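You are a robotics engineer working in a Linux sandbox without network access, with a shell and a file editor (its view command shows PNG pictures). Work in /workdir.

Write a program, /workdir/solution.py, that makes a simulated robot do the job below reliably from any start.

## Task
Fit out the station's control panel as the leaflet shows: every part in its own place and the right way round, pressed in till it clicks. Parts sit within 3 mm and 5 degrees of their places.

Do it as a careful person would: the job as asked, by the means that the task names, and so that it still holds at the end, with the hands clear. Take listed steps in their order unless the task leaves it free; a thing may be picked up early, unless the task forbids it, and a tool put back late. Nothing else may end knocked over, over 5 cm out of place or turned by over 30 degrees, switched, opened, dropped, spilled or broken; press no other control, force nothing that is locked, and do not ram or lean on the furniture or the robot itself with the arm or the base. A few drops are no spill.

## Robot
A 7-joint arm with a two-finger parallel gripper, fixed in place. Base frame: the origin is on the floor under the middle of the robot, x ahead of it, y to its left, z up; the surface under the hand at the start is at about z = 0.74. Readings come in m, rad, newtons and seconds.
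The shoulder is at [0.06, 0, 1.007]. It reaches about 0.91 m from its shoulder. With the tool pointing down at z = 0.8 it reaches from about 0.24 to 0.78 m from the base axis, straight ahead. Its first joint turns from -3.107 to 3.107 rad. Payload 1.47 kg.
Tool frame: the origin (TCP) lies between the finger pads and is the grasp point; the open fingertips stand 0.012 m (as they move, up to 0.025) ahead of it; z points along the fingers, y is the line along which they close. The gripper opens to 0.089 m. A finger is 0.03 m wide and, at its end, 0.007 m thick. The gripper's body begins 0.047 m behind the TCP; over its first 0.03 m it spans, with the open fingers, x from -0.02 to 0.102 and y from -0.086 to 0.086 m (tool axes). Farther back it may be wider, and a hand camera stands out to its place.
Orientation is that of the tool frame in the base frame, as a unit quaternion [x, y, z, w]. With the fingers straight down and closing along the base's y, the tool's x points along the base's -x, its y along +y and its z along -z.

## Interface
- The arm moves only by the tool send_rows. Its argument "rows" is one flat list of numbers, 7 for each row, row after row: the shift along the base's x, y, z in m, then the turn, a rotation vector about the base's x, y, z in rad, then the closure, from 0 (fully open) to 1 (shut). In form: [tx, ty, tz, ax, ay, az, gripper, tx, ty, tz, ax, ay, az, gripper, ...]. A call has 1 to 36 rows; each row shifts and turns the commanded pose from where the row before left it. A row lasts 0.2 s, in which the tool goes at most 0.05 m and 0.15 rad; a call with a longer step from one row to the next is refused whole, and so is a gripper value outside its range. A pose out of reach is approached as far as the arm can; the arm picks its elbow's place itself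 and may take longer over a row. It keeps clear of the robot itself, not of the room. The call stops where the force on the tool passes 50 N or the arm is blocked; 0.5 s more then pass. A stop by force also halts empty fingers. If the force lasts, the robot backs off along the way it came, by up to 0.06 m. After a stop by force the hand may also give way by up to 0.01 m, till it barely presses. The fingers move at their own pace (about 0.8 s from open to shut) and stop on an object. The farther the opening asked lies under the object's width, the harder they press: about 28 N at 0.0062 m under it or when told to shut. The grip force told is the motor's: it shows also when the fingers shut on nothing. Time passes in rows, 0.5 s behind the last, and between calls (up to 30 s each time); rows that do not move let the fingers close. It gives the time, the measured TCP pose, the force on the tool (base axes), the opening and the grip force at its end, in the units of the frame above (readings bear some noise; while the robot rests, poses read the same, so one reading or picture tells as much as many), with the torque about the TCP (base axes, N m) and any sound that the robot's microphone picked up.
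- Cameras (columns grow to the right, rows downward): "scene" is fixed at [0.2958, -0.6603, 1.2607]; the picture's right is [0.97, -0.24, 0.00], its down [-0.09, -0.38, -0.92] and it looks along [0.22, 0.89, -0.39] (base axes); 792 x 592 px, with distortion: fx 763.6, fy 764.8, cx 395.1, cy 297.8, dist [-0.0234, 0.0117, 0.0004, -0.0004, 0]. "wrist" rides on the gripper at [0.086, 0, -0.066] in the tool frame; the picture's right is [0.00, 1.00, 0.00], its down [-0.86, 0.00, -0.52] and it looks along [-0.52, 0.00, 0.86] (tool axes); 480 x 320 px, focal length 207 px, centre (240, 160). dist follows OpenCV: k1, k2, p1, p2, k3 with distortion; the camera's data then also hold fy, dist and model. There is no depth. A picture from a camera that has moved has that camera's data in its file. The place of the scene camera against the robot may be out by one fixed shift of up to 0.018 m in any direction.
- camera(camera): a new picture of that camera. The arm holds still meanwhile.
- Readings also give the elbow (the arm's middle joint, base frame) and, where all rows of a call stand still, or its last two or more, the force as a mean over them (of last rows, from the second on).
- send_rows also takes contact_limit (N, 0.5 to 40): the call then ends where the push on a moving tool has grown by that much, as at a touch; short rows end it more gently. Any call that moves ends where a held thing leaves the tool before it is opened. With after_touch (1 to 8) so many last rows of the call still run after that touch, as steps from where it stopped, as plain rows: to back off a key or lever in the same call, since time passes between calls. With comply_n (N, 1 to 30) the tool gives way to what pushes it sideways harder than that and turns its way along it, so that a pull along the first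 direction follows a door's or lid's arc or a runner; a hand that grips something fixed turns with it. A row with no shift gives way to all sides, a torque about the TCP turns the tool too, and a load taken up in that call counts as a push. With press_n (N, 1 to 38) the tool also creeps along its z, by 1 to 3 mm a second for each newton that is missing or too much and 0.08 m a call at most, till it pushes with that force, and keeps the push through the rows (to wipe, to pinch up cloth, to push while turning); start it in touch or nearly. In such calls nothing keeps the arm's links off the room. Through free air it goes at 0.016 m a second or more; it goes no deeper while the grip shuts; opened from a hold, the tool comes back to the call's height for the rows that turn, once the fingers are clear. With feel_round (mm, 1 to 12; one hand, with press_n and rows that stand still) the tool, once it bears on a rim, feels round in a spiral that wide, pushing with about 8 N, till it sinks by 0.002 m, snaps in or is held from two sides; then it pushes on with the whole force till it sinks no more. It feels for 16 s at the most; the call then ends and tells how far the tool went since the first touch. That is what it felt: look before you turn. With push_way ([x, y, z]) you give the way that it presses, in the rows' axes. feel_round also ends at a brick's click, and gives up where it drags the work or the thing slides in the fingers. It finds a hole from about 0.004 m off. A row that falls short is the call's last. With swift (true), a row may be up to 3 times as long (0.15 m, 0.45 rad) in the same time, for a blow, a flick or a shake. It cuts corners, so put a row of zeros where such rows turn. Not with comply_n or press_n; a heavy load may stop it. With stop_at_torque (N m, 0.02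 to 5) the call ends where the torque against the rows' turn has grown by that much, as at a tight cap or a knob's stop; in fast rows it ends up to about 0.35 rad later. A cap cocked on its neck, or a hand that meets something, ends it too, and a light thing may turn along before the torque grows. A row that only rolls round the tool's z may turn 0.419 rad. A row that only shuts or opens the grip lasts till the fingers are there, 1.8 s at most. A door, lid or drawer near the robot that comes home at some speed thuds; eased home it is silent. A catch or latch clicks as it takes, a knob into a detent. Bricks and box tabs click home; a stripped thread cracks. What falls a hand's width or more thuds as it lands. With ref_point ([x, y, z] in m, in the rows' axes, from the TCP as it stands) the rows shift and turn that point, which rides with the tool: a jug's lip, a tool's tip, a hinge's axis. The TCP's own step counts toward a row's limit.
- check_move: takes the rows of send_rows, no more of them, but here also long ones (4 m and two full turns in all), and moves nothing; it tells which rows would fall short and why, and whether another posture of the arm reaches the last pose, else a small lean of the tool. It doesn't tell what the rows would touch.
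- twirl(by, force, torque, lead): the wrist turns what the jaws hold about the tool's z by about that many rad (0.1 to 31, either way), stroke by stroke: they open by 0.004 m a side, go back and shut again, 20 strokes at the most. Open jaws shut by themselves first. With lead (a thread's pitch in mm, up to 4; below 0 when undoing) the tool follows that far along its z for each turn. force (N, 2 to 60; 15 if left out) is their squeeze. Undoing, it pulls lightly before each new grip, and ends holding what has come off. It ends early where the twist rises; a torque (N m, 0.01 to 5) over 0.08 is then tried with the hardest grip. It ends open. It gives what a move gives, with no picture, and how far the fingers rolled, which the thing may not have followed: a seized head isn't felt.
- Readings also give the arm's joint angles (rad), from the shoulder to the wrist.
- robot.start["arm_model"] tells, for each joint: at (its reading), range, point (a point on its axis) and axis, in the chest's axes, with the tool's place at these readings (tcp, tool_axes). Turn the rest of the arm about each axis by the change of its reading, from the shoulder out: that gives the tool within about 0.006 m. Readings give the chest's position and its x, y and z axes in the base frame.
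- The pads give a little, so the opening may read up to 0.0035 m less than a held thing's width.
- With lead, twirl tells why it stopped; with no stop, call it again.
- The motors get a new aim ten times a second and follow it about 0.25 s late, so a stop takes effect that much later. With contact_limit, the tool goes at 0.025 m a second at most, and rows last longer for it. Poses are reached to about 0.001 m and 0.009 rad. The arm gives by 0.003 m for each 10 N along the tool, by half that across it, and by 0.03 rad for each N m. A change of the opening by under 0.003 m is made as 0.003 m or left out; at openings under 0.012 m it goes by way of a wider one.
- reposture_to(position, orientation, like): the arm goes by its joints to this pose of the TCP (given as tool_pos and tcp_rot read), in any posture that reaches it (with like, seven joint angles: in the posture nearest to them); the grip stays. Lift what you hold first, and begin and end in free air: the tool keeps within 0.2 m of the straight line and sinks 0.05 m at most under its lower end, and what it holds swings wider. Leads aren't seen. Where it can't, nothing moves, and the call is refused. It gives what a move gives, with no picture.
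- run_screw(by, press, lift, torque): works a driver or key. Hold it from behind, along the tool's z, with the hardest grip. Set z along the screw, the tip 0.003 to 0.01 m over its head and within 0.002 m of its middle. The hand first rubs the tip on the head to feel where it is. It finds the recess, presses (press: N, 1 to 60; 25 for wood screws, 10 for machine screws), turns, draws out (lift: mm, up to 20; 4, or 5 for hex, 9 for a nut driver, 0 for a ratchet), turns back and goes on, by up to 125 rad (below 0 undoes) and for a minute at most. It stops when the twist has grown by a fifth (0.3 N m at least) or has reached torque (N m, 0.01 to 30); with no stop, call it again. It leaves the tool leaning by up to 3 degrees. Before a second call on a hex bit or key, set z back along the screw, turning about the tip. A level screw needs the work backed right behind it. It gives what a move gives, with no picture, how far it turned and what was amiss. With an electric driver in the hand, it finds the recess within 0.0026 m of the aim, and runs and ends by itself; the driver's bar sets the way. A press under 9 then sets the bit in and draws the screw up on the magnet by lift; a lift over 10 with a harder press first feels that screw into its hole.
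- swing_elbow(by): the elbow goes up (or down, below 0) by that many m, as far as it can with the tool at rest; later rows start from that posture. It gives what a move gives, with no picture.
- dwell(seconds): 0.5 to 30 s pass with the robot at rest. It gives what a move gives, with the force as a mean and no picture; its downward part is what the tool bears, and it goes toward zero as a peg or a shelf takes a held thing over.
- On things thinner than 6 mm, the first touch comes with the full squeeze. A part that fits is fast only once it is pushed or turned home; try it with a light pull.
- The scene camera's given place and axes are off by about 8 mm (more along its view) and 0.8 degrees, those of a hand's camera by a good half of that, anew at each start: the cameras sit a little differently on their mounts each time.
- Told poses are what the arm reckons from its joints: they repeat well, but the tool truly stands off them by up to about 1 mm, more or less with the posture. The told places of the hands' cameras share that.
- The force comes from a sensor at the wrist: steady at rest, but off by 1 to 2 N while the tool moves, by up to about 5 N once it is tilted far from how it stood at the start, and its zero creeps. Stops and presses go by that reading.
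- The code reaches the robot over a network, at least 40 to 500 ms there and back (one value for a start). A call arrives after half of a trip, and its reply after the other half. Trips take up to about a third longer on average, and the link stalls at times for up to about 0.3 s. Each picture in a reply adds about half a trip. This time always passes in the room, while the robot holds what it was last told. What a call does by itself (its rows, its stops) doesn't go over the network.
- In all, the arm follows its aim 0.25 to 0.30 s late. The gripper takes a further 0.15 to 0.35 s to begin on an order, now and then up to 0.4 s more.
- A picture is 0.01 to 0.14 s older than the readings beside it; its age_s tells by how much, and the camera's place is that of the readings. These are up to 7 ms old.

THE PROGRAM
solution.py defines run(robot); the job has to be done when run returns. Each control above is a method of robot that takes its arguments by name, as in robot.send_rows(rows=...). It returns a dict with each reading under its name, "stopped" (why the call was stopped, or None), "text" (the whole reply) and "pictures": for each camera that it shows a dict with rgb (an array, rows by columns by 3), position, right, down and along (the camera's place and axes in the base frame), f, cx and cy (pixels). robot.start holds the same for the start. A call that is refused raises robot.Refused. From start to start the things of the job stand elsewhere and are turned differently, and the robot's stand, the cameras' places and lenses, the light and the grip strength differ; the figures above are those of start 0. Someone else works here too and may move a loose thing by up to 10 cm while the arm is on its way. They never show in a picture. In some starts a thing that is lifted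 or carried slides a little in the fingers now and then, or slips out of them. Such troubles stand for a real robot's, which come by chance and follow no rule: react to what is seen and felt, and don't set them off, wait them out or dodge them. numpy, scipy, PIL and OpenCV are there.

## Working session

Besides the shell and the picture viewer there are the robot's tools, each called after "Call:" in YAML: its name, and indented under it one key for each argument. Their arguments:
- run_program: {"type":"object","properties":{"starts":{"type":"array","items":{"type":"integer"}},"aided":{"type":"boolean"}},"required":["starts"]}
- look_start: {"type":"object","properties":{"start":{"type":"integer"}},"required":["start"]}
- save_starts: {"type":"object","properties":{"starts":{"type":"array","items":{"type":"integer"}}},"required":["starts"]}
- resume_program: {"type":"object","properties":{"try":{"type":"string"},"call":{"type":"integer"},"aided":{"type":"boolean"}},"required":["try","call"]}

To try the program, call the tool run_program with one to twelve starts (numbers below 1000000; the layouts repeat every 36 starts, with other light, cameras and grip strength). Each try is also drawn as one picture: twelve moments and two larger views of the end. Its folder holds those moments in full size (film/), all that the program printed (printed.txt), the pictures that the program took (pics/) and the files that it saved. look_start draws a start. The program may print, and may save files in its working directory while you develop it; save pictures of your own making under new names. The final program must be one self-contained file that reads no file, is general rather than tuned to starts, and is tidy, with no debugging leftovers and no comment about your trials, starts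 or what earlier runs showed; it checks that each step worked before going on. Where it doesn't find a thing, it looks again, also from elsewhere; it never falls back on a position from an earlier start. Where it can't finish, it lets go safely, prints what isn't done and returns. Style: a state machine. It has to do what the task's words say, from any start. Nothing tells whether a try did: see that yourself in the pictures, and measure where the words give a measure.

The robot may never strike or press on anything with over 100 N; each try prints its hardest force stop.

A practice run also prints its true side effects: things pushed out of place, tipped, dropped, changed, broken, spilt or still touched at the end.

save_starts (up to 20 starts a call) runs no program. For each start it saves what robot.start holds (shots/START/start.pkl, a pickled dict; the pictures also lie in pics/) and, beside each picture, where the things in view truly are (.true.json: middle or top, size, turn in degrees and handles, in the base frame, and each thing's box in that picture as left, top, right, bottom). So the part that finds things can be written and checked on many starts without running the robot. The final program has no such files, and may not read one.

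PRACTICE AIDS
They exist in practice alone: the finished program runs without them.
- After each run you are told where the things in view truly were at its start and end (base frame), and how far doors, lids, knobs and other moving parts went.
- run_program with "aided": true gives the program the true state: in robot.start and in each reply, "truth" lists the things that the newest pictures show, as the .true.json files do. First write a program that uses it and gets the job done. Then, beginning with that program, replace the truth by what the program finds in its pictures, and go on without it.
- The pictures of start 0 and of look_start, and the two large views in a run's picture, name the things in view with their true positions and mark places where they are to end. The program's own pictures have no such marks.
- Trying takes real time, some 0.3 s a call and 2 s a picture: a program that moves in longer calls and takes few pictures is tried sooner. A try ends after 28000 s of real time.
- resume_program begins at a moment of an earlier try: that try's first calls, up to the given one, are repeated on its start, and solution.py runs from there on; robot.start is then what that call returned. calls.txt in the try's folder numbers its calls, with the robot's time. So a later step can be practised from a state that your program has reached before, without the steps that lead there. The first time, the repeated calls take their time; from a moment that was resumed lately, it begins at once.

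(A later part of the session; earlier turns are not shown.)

Call:
run_program:
  starts: [40,41,43,44,46,47,49,50]

```text
start 40: the program crashed; ended at 81 s after 35 calls; force stops 0; side effects: plc power is still touched; picture: runs/014_start40/film.png
truly, at the start (base frame, m): power module middle [0.21, 0.382, 0.761], turned -137.0 degrees; processor module middle [0.082, 0.643, 0.761], turned 45.0 degrees; input module middle [0.513, 0.552, 0.754], turned 53.0 degrees; output module middle [0.138, 0.495, 0.754], turned -153.0 degrees; analogue module middle [0.299, 0.284, 0.754], turned -130.0 degrees; end module middle [0.232, 0.635, 0.752], turned -36.0 degrees; orange terminal block middle [0.587, 0.262, 0.748], turned -40.0 degrees; green terminal block middle [0.77, 0.251, 0.748], turned -42.0 degrees; red terminal block middle [0.435, 0.164, 0.748], turned -157.0 degrees; blue terminal block middle [0.647, 0.121, 0.748], turned 127.0 degrees; memory card middle [0.385, 0.244, 0.76], turned -45.0 degrees; plug-in relay middle [0.551, 0.141, 0.751], turned 42.0 degrees; plug-in relay middle [0.731, 0.282, 0.751], turned -155.0 degrees; plug-in relay middle [0.471, 0.223, 0.751], turned -155.0 degrees; plug-in relay middle [0.647, 0.196, 0.751], turned 46.0 degrees; purple fuse carrier middle [0.348, 0.327, 0.747], turned 36.0 degrees
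truly, at the end (base frame, m): power module middle [0.283, 0.587, 0.827], turned 150.0 degrees; processor module middle [0.082, 0.643, 0.761], turned 45.0 degrees; input module middle [0.513, 0.552, 0.754], turned 53.0 degrees; output module middle [0.138, 0.495, 0.754], turned -153.0 degrees; analogue module middle [0.299, 0.284, 0.754], turned -130.0 degrees; end module middle [0.232, 0.635, 0.752], turned -36.0 degrees; orange terminal block middle [0.587, 0.262, 0.748], turned -40.0 degrees; green terminal block middle [0.77, 0.251, 0.748], turned -42.0 degrees; red terminal block middle [0.435, 0.164, 0.748], turned -157.0 degrees; blue terminal block middle [0.647, 0.121, 0.748], turned 127.0 degrees; memory card middle [0.385, 0.244, 0.76], turned -45.0 degrees; plug-in relay middle [0.551, 0.141, 0.751], turned 42.0 degrees; plug-in relay middle [0.731, 0.282, 0.751], turned -155.0 degrees; plug-in relay middle [0.471, 0.223, 0.751], turned -155.0 degrees; plug-in relay middle [0.647, 0.196, 0.751], turned 46.0 degrees; purple fuse carrier middle [0.348, 0.327, 0.747], turned 36.0 degrees
Traceback (most recent call last):
  File "solution.py", line 1777, in run
    try: job.run(getattr(job,state))
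         ~~~~~~~^^^^^^^^^^^^^^^^^^^^
  File "solution.py", line 1406, in run
    state = state()
  File "solution.py", line 1580, in set_down
    if self.check_grip(self.look()) and not self.planner.works(part, self.move.grasp, place):
       ~~~~~~~~~~~~~~~^^^^^^^^^^^^^
  File "solution.py", line 1450, in check_grip
    held = find_slide(view, self.move.part.shape, self.held)
  File "solution.py", line 708, in find_slide
    note('grip', moved, 1000 * (carry(S, shape.middle) - carry(T, shape.middle)) @ axes, np.degrees(turn_of(S[:3, :3] @ T[:3, :3].T) @ closing), [round(f[1], 2) for f in fits], 'SLID' * (moved > 2.2))
                                                                                                                                                                                 ~~~~~~~^~~~~~~~~~~~~~~
TypeError: can't multiply sequence by non-int of type 'numpy.bool'

start 41: the program crashed; ended at 104 s after 48 calls; force stops 0; side effects: plc power is still touched; picture: runs/014_start41/film.png
truly, at the start (base frame, m): power module middle [0.042, 0.713, 0.761], turned -100.0 degrees; processor module middle [0.056, 0.551, 0.761], turned 57.0 degrees; input module middle [0.214, 0.727, 0.754], turned 168.0 degrees; output module middle [0.105, 0.628, 0.754], turned 149.0 degrees; analogue module middle [0.271, 0.64, 0.754], turned -107.0 degrees; end module middle [0.158, 0.526, 0.752], turned -152.0 degrees; orange terminal block middle [0.242, 0.428, 0.748], turned -57.0 degrees; green terminal block middle [0.282, 0.38, 0.748], turned 134.0 degrees; red terminal block middle [0.608, 0.247, 0.748], turned 69.0 degrees; blue terminal block middle [0.491, 0.23, 0.748], turned 66.0 degrees; memory card middle [0.35, 0.279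, 0.76], turned -45.0 degrees; plug-in relay middle [0.744, 0.309, 0.751], turned 100.0 degrees; plug-in relay middle [0.575, 0.174, 0.751], turned -146.0 degrees; plug-in relay middle [0.46, 0.098, 0.751], turned 95.0 degrees; plug-in relay middle [0.716, 0.099, 0.751], turned -118.0 degrees; purple fuse carrier middle [0.716, 0.432, 0.747], turned -92.0 degrees
truly, at the end (base frame, m): power module middle [0.02, 0.683, 0.817], turned -127.0 degrees; processor module middle [0.056, 0.551, 0.761], turned 57.0 degrees; input module middle [0.214, 0.727, 0.754], turned 168.0 degrees; output module middle [0.105, 0.628, 0.754], turned 149.0 degrees; analogue module middle [0.271, 0.64, 0.754], turned -107.0 degrees; end module middle [0.158, 0.526, 0.752], turned -152.0 degrees; orange terminal block middle [0.242, 0.428, 0.748], turned -57.0 degrees; green terminal block middle [0.282, 0.38, 0.748], turned 134.0 degrees; red terminal block middle [0.608, 0.247, 0.748], turned 69.0 degrees; blue terminal block middle [0.491, 0.23, 0.748], turned 66.0 degrees; memory card middle [0.35, 0.279, 0.76], turned -45.0 degrees; plug-in relay middle [0.744, 0.309, 0.751], turned 100.0 degrees; plug-in relay middle [0.575, 0.174, 0.751], turned -146.0 degrees; plug-in relay middle [0.46, 0.098, 0.751], turned 95.0 degrees; plug-in relay middle [0.716, 0.099, 0.751], turned -118.0 degrees; purple fuse carrier middle [0.716, 0.432, 0.747], turned -92.0 degrees
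Traceback (most recent call last):
  File "solution.py", line 1777, in run
    try: job.run(getattr(job,state))
         ~~~~~~~^^^^^^^^^^^^^^^^^^^^
  File "solution.py", line 1406, in run
    state = state()
  File "solution.py", line 1580, in set_down
    if self.check_grip(self.look()) and not self.planner.works(part, self.move.grasp, place):
       ~~~~~~~~~~~~~~~^^^^^^^^^^^^^
  File "solution.py", line 1450, in check_grip
    held = find_slide(view, self.move.part.shape, self.held)
  File "solution.py", line 708, in find_slide
    note('grip', moved, 1000 * (carry(S, shape.middle) - carry(T, shape.middle)) @ axes, np.degrees(turn_of(S[:3, :3] @ T[:3, :3].T) @ closing), [round(f[1], 2) for f in fits], 'SLID' * (moved > 2.2))
                                                                                                                                                                                 ~~~~~~~^~~~~~~~~~~~~~~
TypeError: can't multiply sequence by non-int of type 'numpy.bool'

start 43: the program crashed; ended at 75 s after 35 calls; force stops 0; side effects: plc power is still touched; picture: runs/014_start43/film.png
truly, at the start (base frame, m): power module middle [0.188, 0.68, 0.761], turned -101.0 degrees; processor module middle [0.197, 0.409, 0.761], turned 122.0 degrees; input module middle [0.299, 0.723, 0.754], turned 20.0 degrees; output module middle [0.298, 0.515, 0.754], turned -42.0 degrees; analogue module middle [0.272, 0.337, 0.754], turned 176.0 degrees; end module middle [0.226, 0.494, 0.752], turned 55.0 degrees; orange terminal block middle [0.378, 0.263, 0.748], turned -56.0 degrees; green terminal block middle [0.473, 0.123, 0.748], turned -57.0 degrees; red terminal block middle [0.608, 0.008, 0.748], turned 65.0 degrees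; blue terminal block middle [0.701, 0.179, 0.748], turned -9.0 degrees; memory card middle [0.421, 0.209, 0.76], turned -45.0 degrees; plug-in relay middle [0.727, 0.282, 0.751], turned -51.0 degrees; plug-in relay middle [0.577, 0.135, 0.751], turned -89.0 degrees; plug-in relay middle [0.356, 0.186, 0.751], turned 118.0 degrees; plug-in relay middle [0.684, 0.045, 0.751], turned 15.0 degrees; purple fuse carrier middle [0.748, 0.014, 0.747], turned -16.0 degrees
truly, at the end (base frame, m): power module middle [0.164, 0.586, 0.816], turned -14.0 degrees; processor module middle [0.197, 0.409, 0.761], turned 122.0 degrees; input module middle [0.299, 0.723, 0.754], turned 20.0 degrees; output module middle [0.298, 0.515, 0.754], turned -42.0 degrees; analogue module middle [0.272, 0.337, 0.754], turned 176.0 degrees; end module middle [0.226, 0.494, 0.752], turned 55.0 degrees; orange terminal block middle [0.378, 0.263, 0.748], turned -56.0 degrees; green terminal block middle [0.473, 0.123, 0.748], turned -57.0 degrees; red terminal block middle [0.608, 0.008, 0.748], turned 65.0 degrees; blue terminal block middle [0.701, 0.179, 0.748], turned -9.0 degrees; memory card middle [0.421, 0.209, 0.76], turned -45.0 degrees; plug-in relay middle [0.727, 0.282, 0.751], turned -51.0 degrees; plug-in relay middle [0.577, 0.135, 0.751], turned -89.0 degrees; plug-in relay middle [0.356, 0.186, 0.751], turned 118.0 degrees; plug-in relay middle [0.684, 0.045, 0.751], turned 15.0 degrees; purple fuse carrier middle [0.748, 0.014, 0.747], turned -16.0 degrees
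Traceback (most recent call last):
  File "solution.py", line 1777, in run
    try: job.run(getattr(job,state))
         ~~~~~~~^^^^^^^^^^^^^^^^^^^^
  File "solution.py", line 1406, in run
    state = state()
  File "solution.py", line 1580, in set_down
    if self.check_grip(self.look()) and not self.planner.works(part, self.move.grasp, place):
       ~~~~~~~~~~~~~~~^^^^^^^^^^^^^
  File "solution.py", line 1450, in check_grip
    held = find_slide(view, self.move.part.shape, self.held)
  File "solution.py", line 708, in find_slide
    note('grip', moved, 1000 * (carry(S, shape.middle) - carry(T, shape.middle)) @ axes, np.degrees(turn_of(S[:3, :3] @ T[:3, :3].T) @ closing), [round(f[1], 2) for f in fits], 'SLID' * (moved > 2.2))
                                                                                                                                                                                 ~~~~~~~^~~~~~~~~~~~~~~
TypeError: can't multiply sequence by non-int of type 'numpy.bool'

start 44: the program crashed; ended at 83 s after 35 calls; force stops 0; side effects: plc power is still touched; picture: runs/014_start44/film.png
truly, at the start (base frame, m): power module middle [0.166, 0.604, 0.761], turned -81.0 degrees; processor module middle [0.387, 0.734, 0.761], turned -146.0 degrees; input module middle [0.252, 0.659, 0.754], turned 138.0 degrees; output module middle [0.363, 0.319, 0.754], turned -94.0 degrees; analogue module middle [0.245, 0.546, 0.754], turned 40.0 degrees; end module middle [0.194, 0.472, 0.752], turned 1.0 degrees; orange terminal block middle [0.488, 0.229, 0.748], turned 52.0 degrees; green terminal block middle [0.79, 0.312, 0.748], turned 79.0 degrees; red terminal block middle [0.582, 0.206, 0.748], turned 124.0 degrees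; blue terminal block middle [0.541, 0.141, 0.748], turned 140.0 degrees; memory card middle [0.421, 0.279, 0.76], turned -45.0 degrees; plug-in relay middle [0.318, 0.404, 0.751], turned 123.0 degrees; plug-in relay middle [0.658, 0.273, 0.751], turned 50.0 degrees; plug-in relay middle [0.656, 0.358, 0.751], turned -80.0 degrees; plug-in relay middle [0.588, 0.316, 0.751], turned 136.0 degrees; purple fuse carrier middle [0.716, 0.222, 0.747], turned 42.0 degrees
truly, at the end (base frame, m): power module middle [0.116, 0.585, 0.816], turned 154.0 degrees; processor module middle [0.387, 0.734, 0.761], turned -146.0 degrees; input module middle [0.252, 0.659, 0.754], turned 138.0 degrees; output module middle [0.363, 0.319, 0.754], turned -94.0 degrees; analogue module middle [0.245, 0.546, 0.754], turned 40.0 degrees; end module middle [0.194, 0.472, 0.752], turned 1.0 degrees; orange terminal block middle [0.488, 0.229, 0.748], turned 52.0 degrees; green terminal block middle [0.79, 0.312, 0.748], turned 79.0 degrees; red terminal block middle [0.582, 0.206, 0.748], turned 124.0 degrees; blue terminal block middle [0.541, 0.141, 0.748], turned 140.0 degrees; memory card middle [0.421, 0.279, 0.76], turned -45.0 degrees; plug-in relay middle [0.318, 0.404, 0.751], turned 123.0 degrees; plug-in relay middle [0.658, 0.273, 0.751], turned 50.0 degrees; plug-in relay middle [0.656, 0.358, 0.751], turned -80.0 degrees; plug-in relay middle [0.588, 0.316, 0.751], turned 136.0 degrees; purple fuse carrier middle [0.716, 0.222, 0.747], turned 42.0 degrees
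Traceback (most recent call last):
  File "solution.py", line 1777, in run
    try: job.run(getattr(job,state))
         ~~~~~~~^^^^^^^^^^^^^^^^^^^^
  File "solution.py", line 1406, in run
    state = state()
  File "solution.py", line 1580, in set_down
    if self.check_grip(self.look()) and not self.planner.works(part, self.move.grasp, place):
       ~~~~~~~~~~~~~~~^^^^^^^^^^^^^
  File "solution.py", line 1450, in check_grip
    held = find_slide(view, self.move.part.shape, self.held)
  File "solution.py", line 708, in find_slide
    note('grip', moved, 1000 * (carry(S, shape.middle) - carry(T, shape.middle)) @ axes, np.degrees(turn_of(S[:3, :3] @ T[:3, :3].T) @ closing), [round(f[1], 2) for f in fits], 'SLID' * (moved > 2.2))
                                                                                                                                                                                 ~~~~~~~^~~~~~~~~~~~~~~
TypeError: can't multiply sequence by non-int of type 'numpy.bool'

start 46: the program crashed; ended at 78 s after 35 calls; force stops 0; side effects: plc power is still touched; picture: runs/014_start46/film.png
truly, at the start (base frame, m): power module middle [0.328, -0.143, 0.761], turned -5.0 degrees; processor module middle [0.447, 0.153, 0.761], turned -119.0 degrees; input module middle [0.675, 0.134, 0.754], turned 88.0 degrees; output module middle [0.467, 0.258, 0.754], turned -63.0 degrees; analogue module middle [0.462, 0.033, 0.754], turned 10.0 degrees; end module middle [0.342, 0.084, 0.752], turned 21.0 degrees; orange terminal block middle [0.364, -0.02, 0.748], turned -136.0 degrees; green terminal block middle [0.338, -0.537, 0.748], turned 145.0 degrees; red terminal block middle [0.357, -0.658, 0.748], turned 158.0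 degrees; blue terminal block middle [0.309, -0.415, 0.748], turned -5.0 degrees; memory card middle [0.345, -0.25, 0.76], turned -90.0 degrees; plug-in relay middle [0.462, -0.445, 0.751], turned -52.0 degrees; plug-in relay middle [0.355, -0.315, 0.751], turned 7.0 degrees; plug-in relay middle [0.498, -0.378, 0.751], turned -108.0 degrees; plug-in relay middle [0.615, -0.378, 0.751], turned 80.0 degrees; purple fuse carrier middle [0.294, -0.279, 0.747], turned 84.0 degrees
truly, at the end (base frame, m): power module middle [0.357, -0.157, 0.817], turned -152.0 degrees; processor module middle [0.447, 0.153, 0.761], turned -119.0 degrees; input module middle [0.675, 0.134, 0.754], turned 88.0 degrees; output module middle [0.467, 0.258, 0.754], turned -63.0 degrees; analogue module middle [0.462, 0.033, 0.754], turned 10.0 degrees; end module middle [0.342, 0.084, 0.752], turned 21.0 degrees; orange terminal block middle [0.364, -0.02, 0.748], turned -136.0 degrees; green terminal block middle [0.338, -0.537, 0.748], turned 145.0 degrees; red terminal block middle [0.357, -0.658, 0.748], turned 158.0 degrees; blue terminal block middle [0.309, -0.415, 0.748], turned -5.0 degrees; memory card middle [0.345, -0.25, 0.76], turned -90.0 degrees; plug-in relay middle [0.462, -0.445, 0.751], turned -52.0 degrees; plug-in relay middle [0.355, -0.315, 0.751], turned 7.0 degrees; plug-in relay middle [0.498, -0.378, 0.751], turned -108.0 degrees; plug-in relay middle [0.615, -0.378, 0.751], turned 80.0 degrees; purple fuse carrier middle [0.294, -0.279, 0.747], turned 84.0 degrees
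Traceback (most recent call last):
  File "solution.py", line 1777, in run
    try: job.run(getattr(job,state))
         ~~~~~~~^^^^^^^^^^^^^^^^^^^^
  File "solution.py", line 1406, in run
    state = state()
  File "solution.py", line 1580, in set_down
    if self.check_grip(self.look()) and not self.planner.works(part, self.move.grasp, place):
       ~~~~~~~~~~~~~~~^^^^^^^^^^^^^
  File "solution.py", line 1450, in check_grip
    held = find_slide(view, self.move.part.shape, self.held)
  File "solution.py", line 708, in find_slide
    note('grip', moved, 1000 * (carry(S, shape.middle) - carry(T, shape.middle)) @ axes, np.degrees(turn_of(S[:3, :3] @ T[:3, :3].T) @ closing), [round(f[1], 2) for f in fits], 'SLID' * (moved > 2.2))
                                                                                                                                                                                 ~~~~~~~^~~~~~~~~~~~~~~
TypeError: can't multiply sequence by non-int of type 'numpy.bool'

start 47: the program crashed; ended at 83 s after 35 calls; force stops 0; side effects: plc power is still touched; picture: runs/014_start47/film.png
truly, at the start (base frame, m): power module middle [0.272, 0.529, 0.761], turned -65.0 degrees; processor module middle [0.178, 0.631, 0.761], turned -100.0 degrees; input module middle [0.187, 0.452, 0.754], turned 104.0 degrees; output module middle [0.256, 0.29, 0.754], turned -175.0 degrees; analogue module middle [0.333, 0.233, 0.754], turned -91.0 degrees; end module middle [0.114, 0.396, 0.752], turned -93.0 degrees; orange terminal block middle [0.633, 0.076, 0.748], turned -159.0 degrees; green terminal block middle [0.699, 0.213, 0.748], turned -95.0 degrees; red terminal block middle [0.726, 0.084, 0.748], turned -76.0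 degrees; blue terminal block middle [0.853, -0.013, 0.748], turned 41.0 degrees; memory card middle [0.456, 0.102, 0.76], turned -45.0 degrees; plug-in relay middle [0.432, 0.175, 0.751], turned 160.0 degrees; plug-in relay middle [0.593, 0.032, 0.751], turned -148.0 degrees; plug-in relay middle [0.468, 0.005, 0.751], turned -168.0 degrees; plug-in relay middle [0.512, 0.058, 0.751], turned 48.0 degrees; purple fuse carrier middle [0.844, 0.124, 0.747], turned -76.0 degrees
truly, at the end (base frame, m): power module middle [0.309, 0.609, 0.827], turned -30.0 degrees; processor module middle [0.178, 0.631, 0.761], turned -100.0 degrees; input module middle [0.187, 0.452, 0.754], turned 104.0 degrees; output module middle [0.256, 0.29, 0.754], turned -175.0 degrees; analogue module middle [0.333, 0.233, 0.754], turned -91.0 degrees; end module middle [0.114, 0.396, 0.752], turned -93.0 degrees; orange terminal block middle [0.633, 0.076, 0.748], turned -159.0 degrees; green terminal block middle [0.699, 0.213, 0.748], turned -95.0 degrees; red terminal block middle [0.726, 0.084, 0.748], turned -76.0 degrees; blue terminal block middle [0.853, -0.013, 0.748], turned 41.0 degrees; memory card middle [0.456, 0.102, 0.76], turned -45.0 degrees; plug-in relay middle [0.432, 0.175, 0.751], turned 160.0 degrees; plug-in relay middle [0.593, 0.032, 0.751], turned -148.0 degrees; plug-in relay middle [0.468, 0.005, 0.751], turned -168.0 degrees; plug-in relay middle [0.512, 0.058, 0.751], turned 48.0 degrees; purple fuse carrier middle [0.844, 0.124, 0.747], turned -76.0 degrees
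Traceback (most recent call last):
  File "solution.py", line 1777, in run
    try: job.run(getattr(job,state))
         ~~~~~~~^^^^^^^^^^^^^^^^^^^^
  File "solution.py", line 1406, in run
    state = state()
  File "solution.py", line 1580, in set_down
    if self.check_grip(self.look()) and not self.planner.works(part, self.move.grasp, place):
       ~~~~~~~~~~~~~~~^^^^^^^^^^^^^
  File "solution.py", line 1450, in check_grip
    held = find_slide(view, self.move.part.shape, self.held)
  File "solution.py", line 708, in find_slide
    note('grip', moved, 1000 * (carry(S, shape.middle) - carry(T, shape.middle)) @ axes, np.degrees(turn_of(S[:3, :3] @ T[:3, :3].T) @ closing), [round(f[1], 2) for f in fits], 'SLID' * (moved > 2.2))
                                                                                                                                                                                 ~~~~~~~^~~~~~~~~~~~~~~
TypeError: can't multiply sequence by non-int of type 'numpy.bool'

start 49: the program crashed; ended at 86 s after 35 calls; force stops 0; side effects: plc power is still touched; picture: runs/014_start49/film.png
truly, at the start (base frame, m): power module middle [0.406, 0.571, 0.761], turned 148.0 degrees; processor module middle [0.202, 0.321, 0.761], turned -50.0 degrees; input module middle [0.073, 0.483, 0.754], turned -23.0 degrees; output module middle [0.163, 0.431, 0.754], turned 69.0 degrees; analogue module middle [0.532, 0.45, 0.754], turned -47.0 degrees; end module middle [0.117, 0.612, 0.752], turned -41.0 degrees; orange terminal block middle [0.619, 0.347, 0.748], turned -146.0 degrees; green terminal block middle [0.375, 0.216, 0.748], turned -158.0 degrees; red terminal block middle [0.573, 0.128, 0.748], turned -143.0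 degrees; blue terminal block middle [0.626, -0.088, 0.748], turned -161.0 degrees; memory card middle [0.421, 0.138, 0.76], turned -45.0 degrees; plug-in relay middle [0.31, 0.251, 0.751], turned -64.0 degrees; plug-in relay middle [0.712, 0.059, 0.751], turned -35.0 degrees; plug-in relay middle [0.554, 0.046, 0.751], turned 75.0 degrees; plug-in relay middle [0.749, -0.007, 0.751], turned 63.0 degrees; purple fuse carrier middle [0.626, 0.151, 0.747], turned 157.0 degrees
truly, at the end (base frame, m): power module middle [0.379, 0.586, 0.826], turned -30.0 degrees; processor module middle [0.202, 0.321, 0.761], turned -50.0 degrees; input module middle [0.073, 0.483, 0.754], turned -23.0 degrees; output module middle [0.163, 0.431, 0.754], turned 69.0 degrees; analogue module middle [0.532, 0.45, 0.754], turned -47.0 degrees; end module middle [0.117, 0.612, 0.752], turned -41.0 degrees; orange terminal block middle [0.619, 0.347, 0.748], turned -146.0 degrees; green terminal block middle [0.375, 0.216, 0.748], turned -158.0 degrees; red terminal block middle [0.573, 0.128, 0.748], turned -143.0 degrees; blue terminal block middle [0.626, -0.088, 0.748], turned -161.0 degrees; memory card middle [0.421, 0.138, 0.76], turned -45.0 degrees; plug-in relay middle [0.31, 0.251, 0.751], turned -64.0 degrees; plug-in relay middle [0.712, 0.059, 0.751], turned -35.0 degrees; plug-in relay middle [0.554, 0.046, 0.751], turned 75.0 degrees; plug-in relay middle [0.749, -0.007, 0.751], turned 63.0 degrees; purple fuse carrier middle [0.626, 0.151, 0.747], turned 157.0 degrees
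Traceback (most recent call last):
  File "solution.py", line 1777, in run
    try: job.run(getattr(job,state))
         ~~~~~~~^^^^^^^^^^^^^^^^^^^^
  File "solution.py", line 1406, in run
    state = state()
  File "solution.py", line 1580, in set_down
    if self.check_grip(self.look()) and not self.planner.works(part, self.move.grasp, place):
       ~~~~~~~~~~~~~~~^^^^^^^^^^^^^
  File "solution.py", line 1450, in check_grip
    held = find_slide(view, self.move.part.shape, self.held)
  File "solution.py", line 708, in find_slide
    note('grip', moved, 1000 * (carry(S, shape.middle) - carry(T, shape.middle)) @ axes, np.degrees(turn_of(S[:3, :3] @ T[:3, :3].T) @ closing), [round(f[1], 2) for f in fits], 'SLID' * (moved > 2.2))
                                                                                                                                                                                 ~~~~~~~^~~~~~~~~~~~~~~
TypeError: can't multiply sequence by non-int of type 'numpy.bool'

start 50: the program crashed; ended at 85 s after 35 calls; force stops 0; side effects: plc power is still touched; picture: runs/014_start50/film.png
truly, at the start (base frame, m): power module middle [0.217, 0.584, 0.761], turned -83.0 degrees; processor module middle [0.168, 0.449, 0.761], turned -135.0 degrees; input module middle [0.323, 0.665, 0.754], turned 164.0 degrees; output module middle [0.412, 0.58, 0.754], turned 122.0 degrees; analogue module middle [0.333, 0.26, 0.754], turned 165.0 degrees; end module middle [0.276, 0.434, 0.752], turned 135.0 degrees; orange terminal block middle [0.687, 0.387, 0.748], turned 132.0 degrees; green terminal block middle [0.588, 0.158, 0.748], turned 2.0 degrees; red terminal block middle [0.665, 0.125, 0.748], turned 88.0 degrees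; blue terminal block middle [0.768, 0.16, 0.748], turned 85.0 degrees; memory card middle [0.456, 0.173, 0.76], turned -45.0 degrees; plug-in relay middle [0.694, -0.101, 0.751], turned -155.0 degrees; plug-in relay middle [0.806, 0.078, 0.751], turned -142.0 degrees; plug-in relay middle [0.637, 0.246, 0.751], turned -130.0 degrees; plug-in relay middle [0.499, 0.142, 0.751], turned -118.0 degrees; purple fuse carrier middle [0.674, 0.026, 0.747], turned -130.0 degrees
truly, at the end (base frame, m): power module middle [0.187, 0.587, 0.816], turned 45.0 degrees; processor module middle [0.168, 0.449, 0.761], turned -135.0 degrees; input module middle [0.323, 0.665, 0.754], turned 164.0 degrees; output module middle [0.412, 0.58, 0.754], turned 122.0 degrees; analogue module middle [0.333, 0.26, 0.754], turned 165.0 degrees; end module middle [0.276, 0.434, 0.752], turned 135.0 degrees; orange terminal block middle [0.687, 0.387, 0.748], turned 132.0 degrees; green terminal block middle [0.588, 0.158, 0.748], turned 2.0 degrees; red terminal block middle [0.665, 0.125, 0.748], turned 88.0 degrees; blue terminal block middle [0.768, 0.16, 0.748], turned 85.0 degrees; memory card middle [0.456, 0.173, 0.76], turned -45.0 degrees; plug-in relay middle [0.694, -0.101, 0.751], turned -155.0 degrees; plug-in relay middle [0.806, 0.078, 0.751], turned -142.0 degrees; plug-in relay middle [0.637, 0.246, 0.751], turned -130.0 degrees; plug-in relay middle [0.499, 0.142, 0.751], turned -118.0 degrees; purple fuse carrier middle [0.674, 0.026, 0.747], turned -130.0 degrees
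Traceback (most recent call last):
  File "solution.py", line 1777, in run
    try: job.run(getattr(job,state))
         ~~~~~~~^^^^^^^^^^^^^^^^^^^^
  File "solution.py", line 1406, in run
    state = state()
  File "solution.py", line 1580, in set_down
    if self.check_grip(self.look()) and not self.planner.works(part, self.move.grasp, place):
       ~~~~~~~~~~~~~~~^^^^^^^^^^^^^
  File "solution.py", line 1450, in check_grip
    held = find_slide(view, self.move.part.shape, self.held)
  File "solution.py", line 708, in find_slide
    note('grip', moved, 1000 * (carry(S, shape.middle) - carry(T, shape.middle)) @ axes, np.degrees(turn_of(S[:3, :3] @ T[:3, :3].T) @ closing), [round(f[1], 2) for f in fits], 'SLID' * (moved > 2.2))
                                                                                                                                                                                 ~~~~~~~^~~~~~~~~~~~~~~
TypeError: can't multiply sequence by non-int of type 'numpy.bool'
```

```bash
cd /workdir && sed -i "s/'SLID' \* (moved > 2.2)/'SLID' * bool(moved > 2.2)/" src/d_find.py && cat src/d_find.py src/h_plan.py
```

```text
# ---------------------------------------------------------------- finding things

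def match_panel(view, shape):
    """Match the panel's top view against a picture at every heading, then fit its edges."""
    cell, height = 0.005, 0.025
    x, y = np.meshgrid(np.arange(-0.17, 0.171, cell), np.arange(-0.12, 0.121, cell))
    reach, which, _ = shape.cast(UP * 5, np.c_[x.ravel(), y.ravel(), np.full(x.size, height - 5)])
    template = PALETTE[np.where(np.isfinite(reach), shape.colour[which], 0)].reshape(*x.shape, 3)
    template = cv2.GaussianBlur(template, (0, 0), 1.0)
    middle = view.onto(view.centre, BENCH_Z + height)
    x, y = np.meshgrid(*[np.arange(-0.55, 0.551, cell)] * 2)
    grid = np.stack([x, y, 0 * x], -1)
    image, best = cv2.GaussianBlur(view.raw, (0, 0), 1.5), (-1.0, None)
    for yaw in np.radians(np.arange(0, 360, 3)):
        T = pose(turn(UP * yaw), middle)
        match = cv2.matchTemplate(sample(image, view.project(carry(T, grid))[0]), template, cv2.TM_CCOEFF_NORMED)
        _, score, _, (column, row) = cv2.minMaxLoc(match)
        if score > best[0]:
            at = grid[row + template.shape[0] // 2, column + template.shape[1] // 2]
            best = score, T @ pose(None, at - UP * height)
    T, _ = fit_edges([view], shape, best[1], (0.02, 0.02, 1e-6, 1e-6, 1e-6, 0.1), (4, 3, 2, 1.5))
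    return T, best[0]


def weigh(views, shape, T, shifts=np.zeros((1, 3)), n=16):
    """The evidence for a shape at a pose, moved by each of the shifts, and how much of it is seen.

    Both are areas summed over the views, so their ratio runs from -PROOF to PROOF.
    """
    total, seen = np.zeros(len(shifts)), np.full(len(shifts), 1e-9)
    for view in views:
        points, colours, area = shape.seen_from(carry(inverse(T), view.camera[:3, 3]), n)
        if len(points):
            proof, shown = view.evidence(carry(T, points) + shifts[:, None], colours)
            total, seen = total + area * proof.mean(1), seen + area * shown.mean(1)
    return total, seen


def resting(shape, up, yaw, at):
    """The pose of a shape on the bench with its axis up pointing upward and its middle over at."""
    other = np.roll(np.abs(up), 1)
    R = turn(UP * yaw) @ np.array([other, np.cross(up, other), up])
    return pose(R, np.array([at[0], at[1], BENCH_Z + np.abs(up) @ shape.size / 2]) - R @ shape.middle)


def upper_side(T):
    """The shape's own axis that points most nearly upward."""
    k = np.argmax(np.abs(T[2, :3]))
    return np.eye(3)[k] * np.sign(T[2, k])


def spun(shape, T, rotvec):
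    return nudged(T, np.r_[0, 0, 0, rotvec], carry(T, shape.middle))


def level_grid(reach, count):
    line = np.linspace(-reach, reach, count)
    return np.array([(x, y, 0) for x in line for y in line])


def best_of(views, shape, poses, shifts, keep=1, n=16):
    """The poses, each at its best shift, that have the most evidence."""
    found = []
    for T in poses:
        total = weigh(views, shape, T, shifts, n)[0]
        found.append((total.max(), shifted(T, shifts[total.argmax()])))
    return [T for _, T in sorted(found, key=lambda f: -f[0])[:keep]]


def climb(views, shape, T, reach, angle, rounds=3):
    """Slide and spin a thing on the bench to where its evidence peaks."""
    for k in range(rounds):
        poses = [spun(shape, T, UP * a * angle / 2 ** k) for a in (0, -1, 1)]
        T = best_of(views, shape, poses, level_grid(reach / 2 ** k, 5), n=26)[0]
    return T


def showing(views, point, count):
    """The views that show a point best."""
    merit = []
    for view in views:
        pixel, depth = view.project(point)
        clear = depth > 0.03 and view.shows(pixel, 8) and not view.blind[int(pixel[1]), int(pixel[0])]
        merit.append(clear / np.linalg.norm(point - view.camera[:3, 3]))
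    return [views[i] for i in np.argsort(merit)[::-1][:count] if merit[i] > 0]


def hints(views, colour, points, spread, count):
    """Places in a grid of points where the views show a colour that nothing known explains."""
    total, seen = np.zeros(points.shape[:2]), np.zeros(points.shape[:2])
    for view in views:
        proof, shown = view.evidence(points, COLOUR_NAMES.index(colour))
        total, seen = total + np.maximum(proof, 0), seen + shown
    mean = ndimage.gaussian_filter(total / np.maximum(seen, 1), spread)
    peaks = (mean == ndimage.maximum_filter(mean, 5)) & (mean > 0.4)
    return points[peaks][np.argsort(-mean[peaks])[:count]]


def find_leaflet(views, panel):
    """The pose of the leaflet, which leans behind the panel, or None."""
    strip, sheet = leaflet_shape(FILM, 110), leaflet_shape(FILM, 297)
    lean = turn(-EX * LEAFLET_LEAN)
    poses = [panel @ pose(turn(UP * a) @ lean, (0, 0.22, 0.005)) for a in np.radians(np.arange(-40, 41, 4))]
    T = climb(views, strip, best_of(views, strip, poses, level_grid(0.2, 27), n=20)[0], 0.012, 0.04)
    fits = [fit_edges(views, sheet, shifted(T, T[:3, 0] * along), (0.02, 0.02, 1e-5, 1e-5, 1e-5, 0.05), (8, 5, 3, 2))
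            for along in (0, -0.02, 0.02, -0.04, 0.04)]
    T, share = max(fits, key=lambda fit: fit[1])
    return T if share > 0.45 else None


ON_BENCH = (0.004, 0.004, 0.0003, 0.002, 0.002, 0.15)
HALF_TURNS = [np.zeros(3)] + list(np.pi * np.eye(3))


def judge(views, shape, T):
    """The mean evidence over what is seen of a shape, and the evidence for each view."""
    total, seen = weigh(views, shape, T, n=44)
    return float(total[0] / seen[0]), float(total[0] / max(len(views), 1))


Fit = namedtuple('Fit', 'pose match share')
CLEAR_SHARE = 0.72


def fit_resting(views, shape, T, blockers):
    T, share = fit_edges(views, shape, T, ON_BENCH, (4, 2.5, 1.5), blockers)
    return Fit(T, judge(views, shape, T)[0], share)


def settle(views, shape, T, blockers):
    """Fit a resting thing each of the four ways round that fill the same box; in doubt, the given way wins."""
    fits = [fit_resting(views, shape, spun(shape, T, T[:3, :3] @ half_turn), blockers) for half_turn in HALF_TURNS]
    note('   ways', [round(f.share, 2) for f in fits]) if len(views) == 1 and max(f.share for f in fits[1:]) > fits[0].share else None
    return max(fits, key=lambda fit: fit.share + 0.1 * fit.match + 0.05 * (fit is fits[0])
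               + 0.04 * (fit.pose[2, :3] @ T[2, :3] > 0))


def convincing(match, share):
    return (match > 1.0 and match + 2 * share > 2.3) or (match > 0.3 and share > CLEAR_SHARE)


def recognise(views, shape, T, blockers):
    """Settle a thing; where the fit is doubtful, also try it slid about and spun by quarter turns."""
    fits = [settle(views, shape, T, blockers)]
    for quarter in 0, 2, 1, 3:
        if fits[-1].share > CLEAR_SHARE:
            break
        S = climb(views, shape, spun(shape, T, UP * quarter * np.pi / 2), 0.009, 0.15, rounds=4)
        fits.append(settle(views, shape, S, blockers))
    return max(fits, key=lambda fit: fit.share + 0.25 * fit.match + 0.05 * (fit is fits[0]))


IN_HAND = (0.0003, 0.0002, 0.002, 0.005, 0.04, 0.005)


def find_slide(view, shape, held):
    """A held thing's new pose in the tool frame if the picture shows that it has slid, else None."""
    T, closing = view.tool @ held, view.tool[:3, 1]
    level = unit(np.cross(closing, UP))
    axes = np.array([level, closing, np.cross(level, closing)]).T

    def fit(S):
        return fit_edges([view], shape, S, IN_HAND, (4, 2.5, 1.5, 1.5), on_bench=False, axes=axes)

    fits = [fit(shifted(T, -UP * by)) for by in (0, 0.004, 0.008)]
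    if max(share for _, share in fits) < 0.55:
        shifts = level_grid(0.014, 15) @ axes[:, [0, 2, 1]].T
        poses = [spun(shape, T, closing * a) for a in np.radians(np.arange(-36, 37, 4))]
        fits += [fit(S) for S in best_of([view], shape, poses, shifts, 6, 24)]
    S, share = max(fits, key=lambda f: f[1] + 0.08 * (f is fits[0]))
    points = Outline(view, shape, S).points
    if share < 0.4 or not len(points):
        return None
    moved = np.linalg.norm(view.project(carry(S, points))[0] - view.project(carry(T, points))[0], axis=1).mean()
    note('grip', moved, 1000 * (carry(S, shape.middle) - carry(T, shape.middle)) @ axes, np.degrees(turn_of(S[:3, :3] @ T[:3, :3].T) @ closing), [round(f[1], 2) for f in fits], 'SLID' * bool(moved > 2.2))
    return inverse(view.tool) @ S if moved > 2.2 else None


# ---------------------------------------------------------------- planning

HOVER = 0.055
Grasp = namedtuple('Grasp', 'tool width opening hold')
Move = namedtuple('Move', 'part grasp place')


def grasps(shape, closing, approaches):
    """Grasps in a part's frame that close along one of its axes; hold tells how well the pads cover it."""
    lo, hi = shape.lo[0], shape.hi[0]
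    centre, width = np.where(closing, shape.middle, (lo + hi) / 2), np.abs(closing) @ shape.size
    face = (lo + hi) / 2 + (hi - lo) * ((np.indices((9, 9, 9)).reshape(3, -1).T + 0.5) / 9 - 0.5)
    face_area = np.prod((hi - lo)[closing == 0])
    tips = np.array([(side, 0, depth) for side in range(-9, 10, 3) for depth in np.arange(-10.5, 11, 1.5)]) * MM
    out = []
    for approach, across in itertools.product(approaches, (closing, -closing)):
        R = np.array([np.cross(across, approach), across, approach]).T
        x, _, z = ((face - centre) @ R - tips[:, None]).transpose(2, 0, 1)
        covered = np.sqrt(face_area * np.mean((np.abs(x) < 0.014) & (z < 0) & (z > -0.036), 1))
        inside = tips[:, 2] - ((shape.corners - centre) @ approach).min()
        for tip, size in zip(tips[inside < 0.04], covered[inside < 0.04]):
            if size > 0.008:
                tool = pose(R, centre + R @ tip - approach * fingertip_reach(width))
                hold = 2 * min(size / 0.024, 1) - abs(tip[0]) / 0.03
                out += [Grasp(tool, width, width + 2 * gap, hold + bonus) for gap, bonus in ((0.007, 0.6), (0.0035, 0))]
    return out


def leaning(up, toward, degrees):
    return [-up * np.cos(a) - toward * np.sin(a) for a in np.radians(degrees)]


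def turning_grasps(shape, up, goal):
    """Grasps with which a part's side goal can be brought to the top."""
    return grasps(shape, np.cross(up, goal), leaning(up, goal, (30, 35, 45, 55, 60)))


def shifting_grasps(shape, up):
    level = [axis for axis in np.eye(3) if axis @ up == 0]
    return [grasp for closing in level
            for grasp in grasps(shape, closing, leaning(up, np.cross(up, closing), (0, -20, 20, -35, 35, -50, 50)))]


def above_bench(candidates, T):
    """The grasps that keep the hand off the bench with the part at this pose."""
    tools = T @ np.array([grasp.tool for grasp in candidates])
    kinds, keep = np.array([grasp.opening for grasp in candidates]), np.zeros(len(candidates), bool)
    for opening in np.unique(kinds):
        same = kinds == opening
        boxes = placed(hand_solids(opening, candidates[np.argmax(same)].width), tools[same])
        keep[same] = lowest(boxes) > BENCH_Z + 2 * MM
    return list(itertools.compress(candidates, keep))


class Planner:
    """Chooses grasps, and places on the bench."""

    def __init__(self, arm, scene):
        self.arm, self.scene = arm, scene

    def comfort(self, candidates, tools, obstacles, least_room):
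        """How good it is to come down to each tool pose with its grasp: -inf without reach or room."""
        postures, reached = self.arm.solve(tools)
        reached &= self.arm.solve(shifted(tools, UP * HOVER))[1]
        kinds, room = np.array([grasp.opening for grasp in candidates]), np.full(len(tools), -1.0)
        for opening in np.unique(kinds[reached]):
            same = reached & (kinds == opening)
            boxes = with_arm(self.arm, postures[same], hand_solids(opening, candidates[np.argmax(same)].width))
            room[same] = np.minimum(clearance(boxes, obstacles), lowest(boxes[:, :len(body_boxes())]) - BENCH_Z)
        return np.where(room > least_room, 2 * np.minimum(room / 0.01, 1) - strain(postures), -np.inf)

    def ranked(self, part, candidates, poses, least_room):
        """The grasps that work with the part at each of the poses, the best first."""
        obstacles = self.scene.obstacles(part)
        for T in poses:
            candidates = candidates and above_bench(candidates, T)
        if not candidates:
            return []
        tools = np.array([grasp.tool for grasp in candidates])
        merit = np.array([grasp.hold for grasp in candidates])
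        for T in poses:
            merit += self.comfort(candidates, T @ tools, obstacles, least_room) / len(poses)
        return [candidates[i] for i in np.argsort(-merit) if np.isfinite(merit[i])]

    def works(self, part, grasp, T):
        """Whether there is reach and room for a grasp with the part at this pose."""
        return bool(self.ranked(part, [grasp], [shifted(T, UP * MM)], 0.5 * MM))

    def plugging_grasps(self, part):
        """Grasps from above, rather with the camera on the side where the panel is still empty."""
        return [grasp._replace(hold=grasp.hold + grasp.tool[0, 0]) for grasp in grasps(part.shape, EY, [-UP])]

    def next_grasps(self, part, up):
        """A few grasps, one of which has to work for a part to get on from resting with this side up."""
        if up @ UP > 0:
            return self.ranked(part, self.plugging_grasps(part), [self.scene.seat_of(part)], MM)[:1]
        goal = EX if up @ UP < 0 else UP
        found = turning_grasps(part.shape, up, goal)
        for side in up, goal:
            found = above_bench(found, resting(part.shape, side, 0, (0, 0)))
        kinds = {tuple(grasp.tool[:3, :3].ravel()): grasp for grasp in sorted(found, key=lambda grasp: grasp.hold)}
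        return list(kinds.values())

    def free_spots(self, part, near):
        """Spots on the bench with room round them, in easy reach and not far from a point."""
        scene = self.scene
        points = scene.grid[::4, ::4].reshape(-1, 3)
        points = points[scene.margin_on_bench(points) > 0.045]
        for spot in scene.shunned[-4:]:
            points = points[np.linalg.norm((points - spot)[:, :2], axis=1) > 0.08]
        radius = np.linalg.norm(points - scene.shoulder, axis=1)
        boxes = scene.obstacles(part)
        local = np.einsum('bij,nbj->nbi', boxes[:, :3], points[:, None] + UP * 0.01 - boxes[:, 3])
        free = np.linalg.norm(np.maximum(np.abs(local) - boxes[:, 4], 0), axis=2).min(1)
        merit = np.minimum(free, 0.09) - 0.12 * np.linalg.norm(points - near, axis=1)
        merit[free < np.linalg.norm(part.shape.size) / 2] = -np.inf
        order = np.argsort(-merit)[:np.isfinite(merit).sum()]
        rings = [order[(radius[order] > low) & (radius[order] <= low + 0.09)][:9] for low in (0.33, 0.42, 0.51, 0.6)]
        return list(points[np.concatenate(rings)])

    def place_for(self, part, grasp, up, near, least_room, drop=0.0):
        """Where to set a part down, held so and with this side up, so that it can be taken on from there."""
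        spots = self.free_spots(part, near)
        if not spots:
            return None
        obstacles = self.scene.obstacles(part)
        poses = np.array([resting(part.shape, up, yaw, at) for at in spots for yaw in np.radians(np.arange(0, 360, 15))])
        merit = self.comfort([grasp] * len(poses), shifted(poses, UP * drop) @ grasp.tool, obstacles, least_room)
        poses, merit = poses[np.isfinite(merit)], merit[np.isfinite(merit)]
        if not len(poses):
            return None
        onward = [self.comfort([other] * len(poses), poses @ other.tool, obstacles, least_room)
                  for other in self.next_grasps(part, up)]
        merit += np.max(onward or 0, 0) - 2 * np.linalg.norm(poses[:, :3, 3] - near, axis=1)
        return shifted(poses[np.argmax(merit)], UP * drop) if np.isfinite(merit.max()) else None

    def any_place(self, part, grasp, near):
        """Where to set a part down however it is held: upright if possible, and from as low as possible."""
        for drop in 0, 0.002, 0.005, 0.01, 0.02:
            for up in UP, EX, -EX, EY, -EY, -UP:
                if above_bench([grasp], shifted(resting(part.shape, up, 0, (0, 0)), UP * drop)):
                    place = self.place_for(part, grasp, up, near, 2 * MM, drop)
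                    if place is not None:
                        return place
        return None

    def setting_down(self, part, candidates, up, least_room):
        candidates = above_bench(candidates, resting(part.shape, up, 0, (0, 0)))
        tried = set()
        for grasp in self.ranked(part, candidates, [part.pose], least_room):
            kind = tuple(grasp.tool[:3, :3].ravel())
            if kind not in tried:
                tried.add(kind)
                place = self.place_for(part, grasp, up, part.middle, 0.006)
                if place is not None:
                    return Move(part, grasp, place)
        return None

    def progress(self, part, least_room):
        """A move that plugs the part in (its place is None) or brings it a quarter turn nearer to upright."""
        up = upper_side(part.pose)
        if up @ UP > 0:
            found = self.ranked(part, self.plugging_grasps(part), [part.pose, self.scene.seat_of(part)], least_room)
            return Move(part, found[0], None) if found else None
        for goal in (EX, -EX) if up @ UP < 0 else (UP,):
            move = self.setting_down(part, turning_grasps(part.shape, up, goal), goal, least_room)
            if move:
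                return move
        return None

    def shifting(self, part, least_room):
        up = upper_side(part.pose)
        return self.setting_down(part, shifting_grasps(part.shape, up), up, least_room)

    def next_move(self, part):
        """The next move for a part's sake; a neighbour is moved if there is no other way."""
        for least_room in 3 * MM, 1.2 * MM:
            move = self.progress(part, least_room) or (part is not self.scene.card and self.shifting(part, least_room))
            if move:
                return move
        others = [other for other in self.scene.loose if other.pose is not None and other not in (part, self.scene.card)]
        for other in sorted(others, key=lambda other: np.linalg.norm(other.middle - part.middle))[:4]:
            move = self.shifting(other, 2 * MM)
            if move:
                return move
        return None
```

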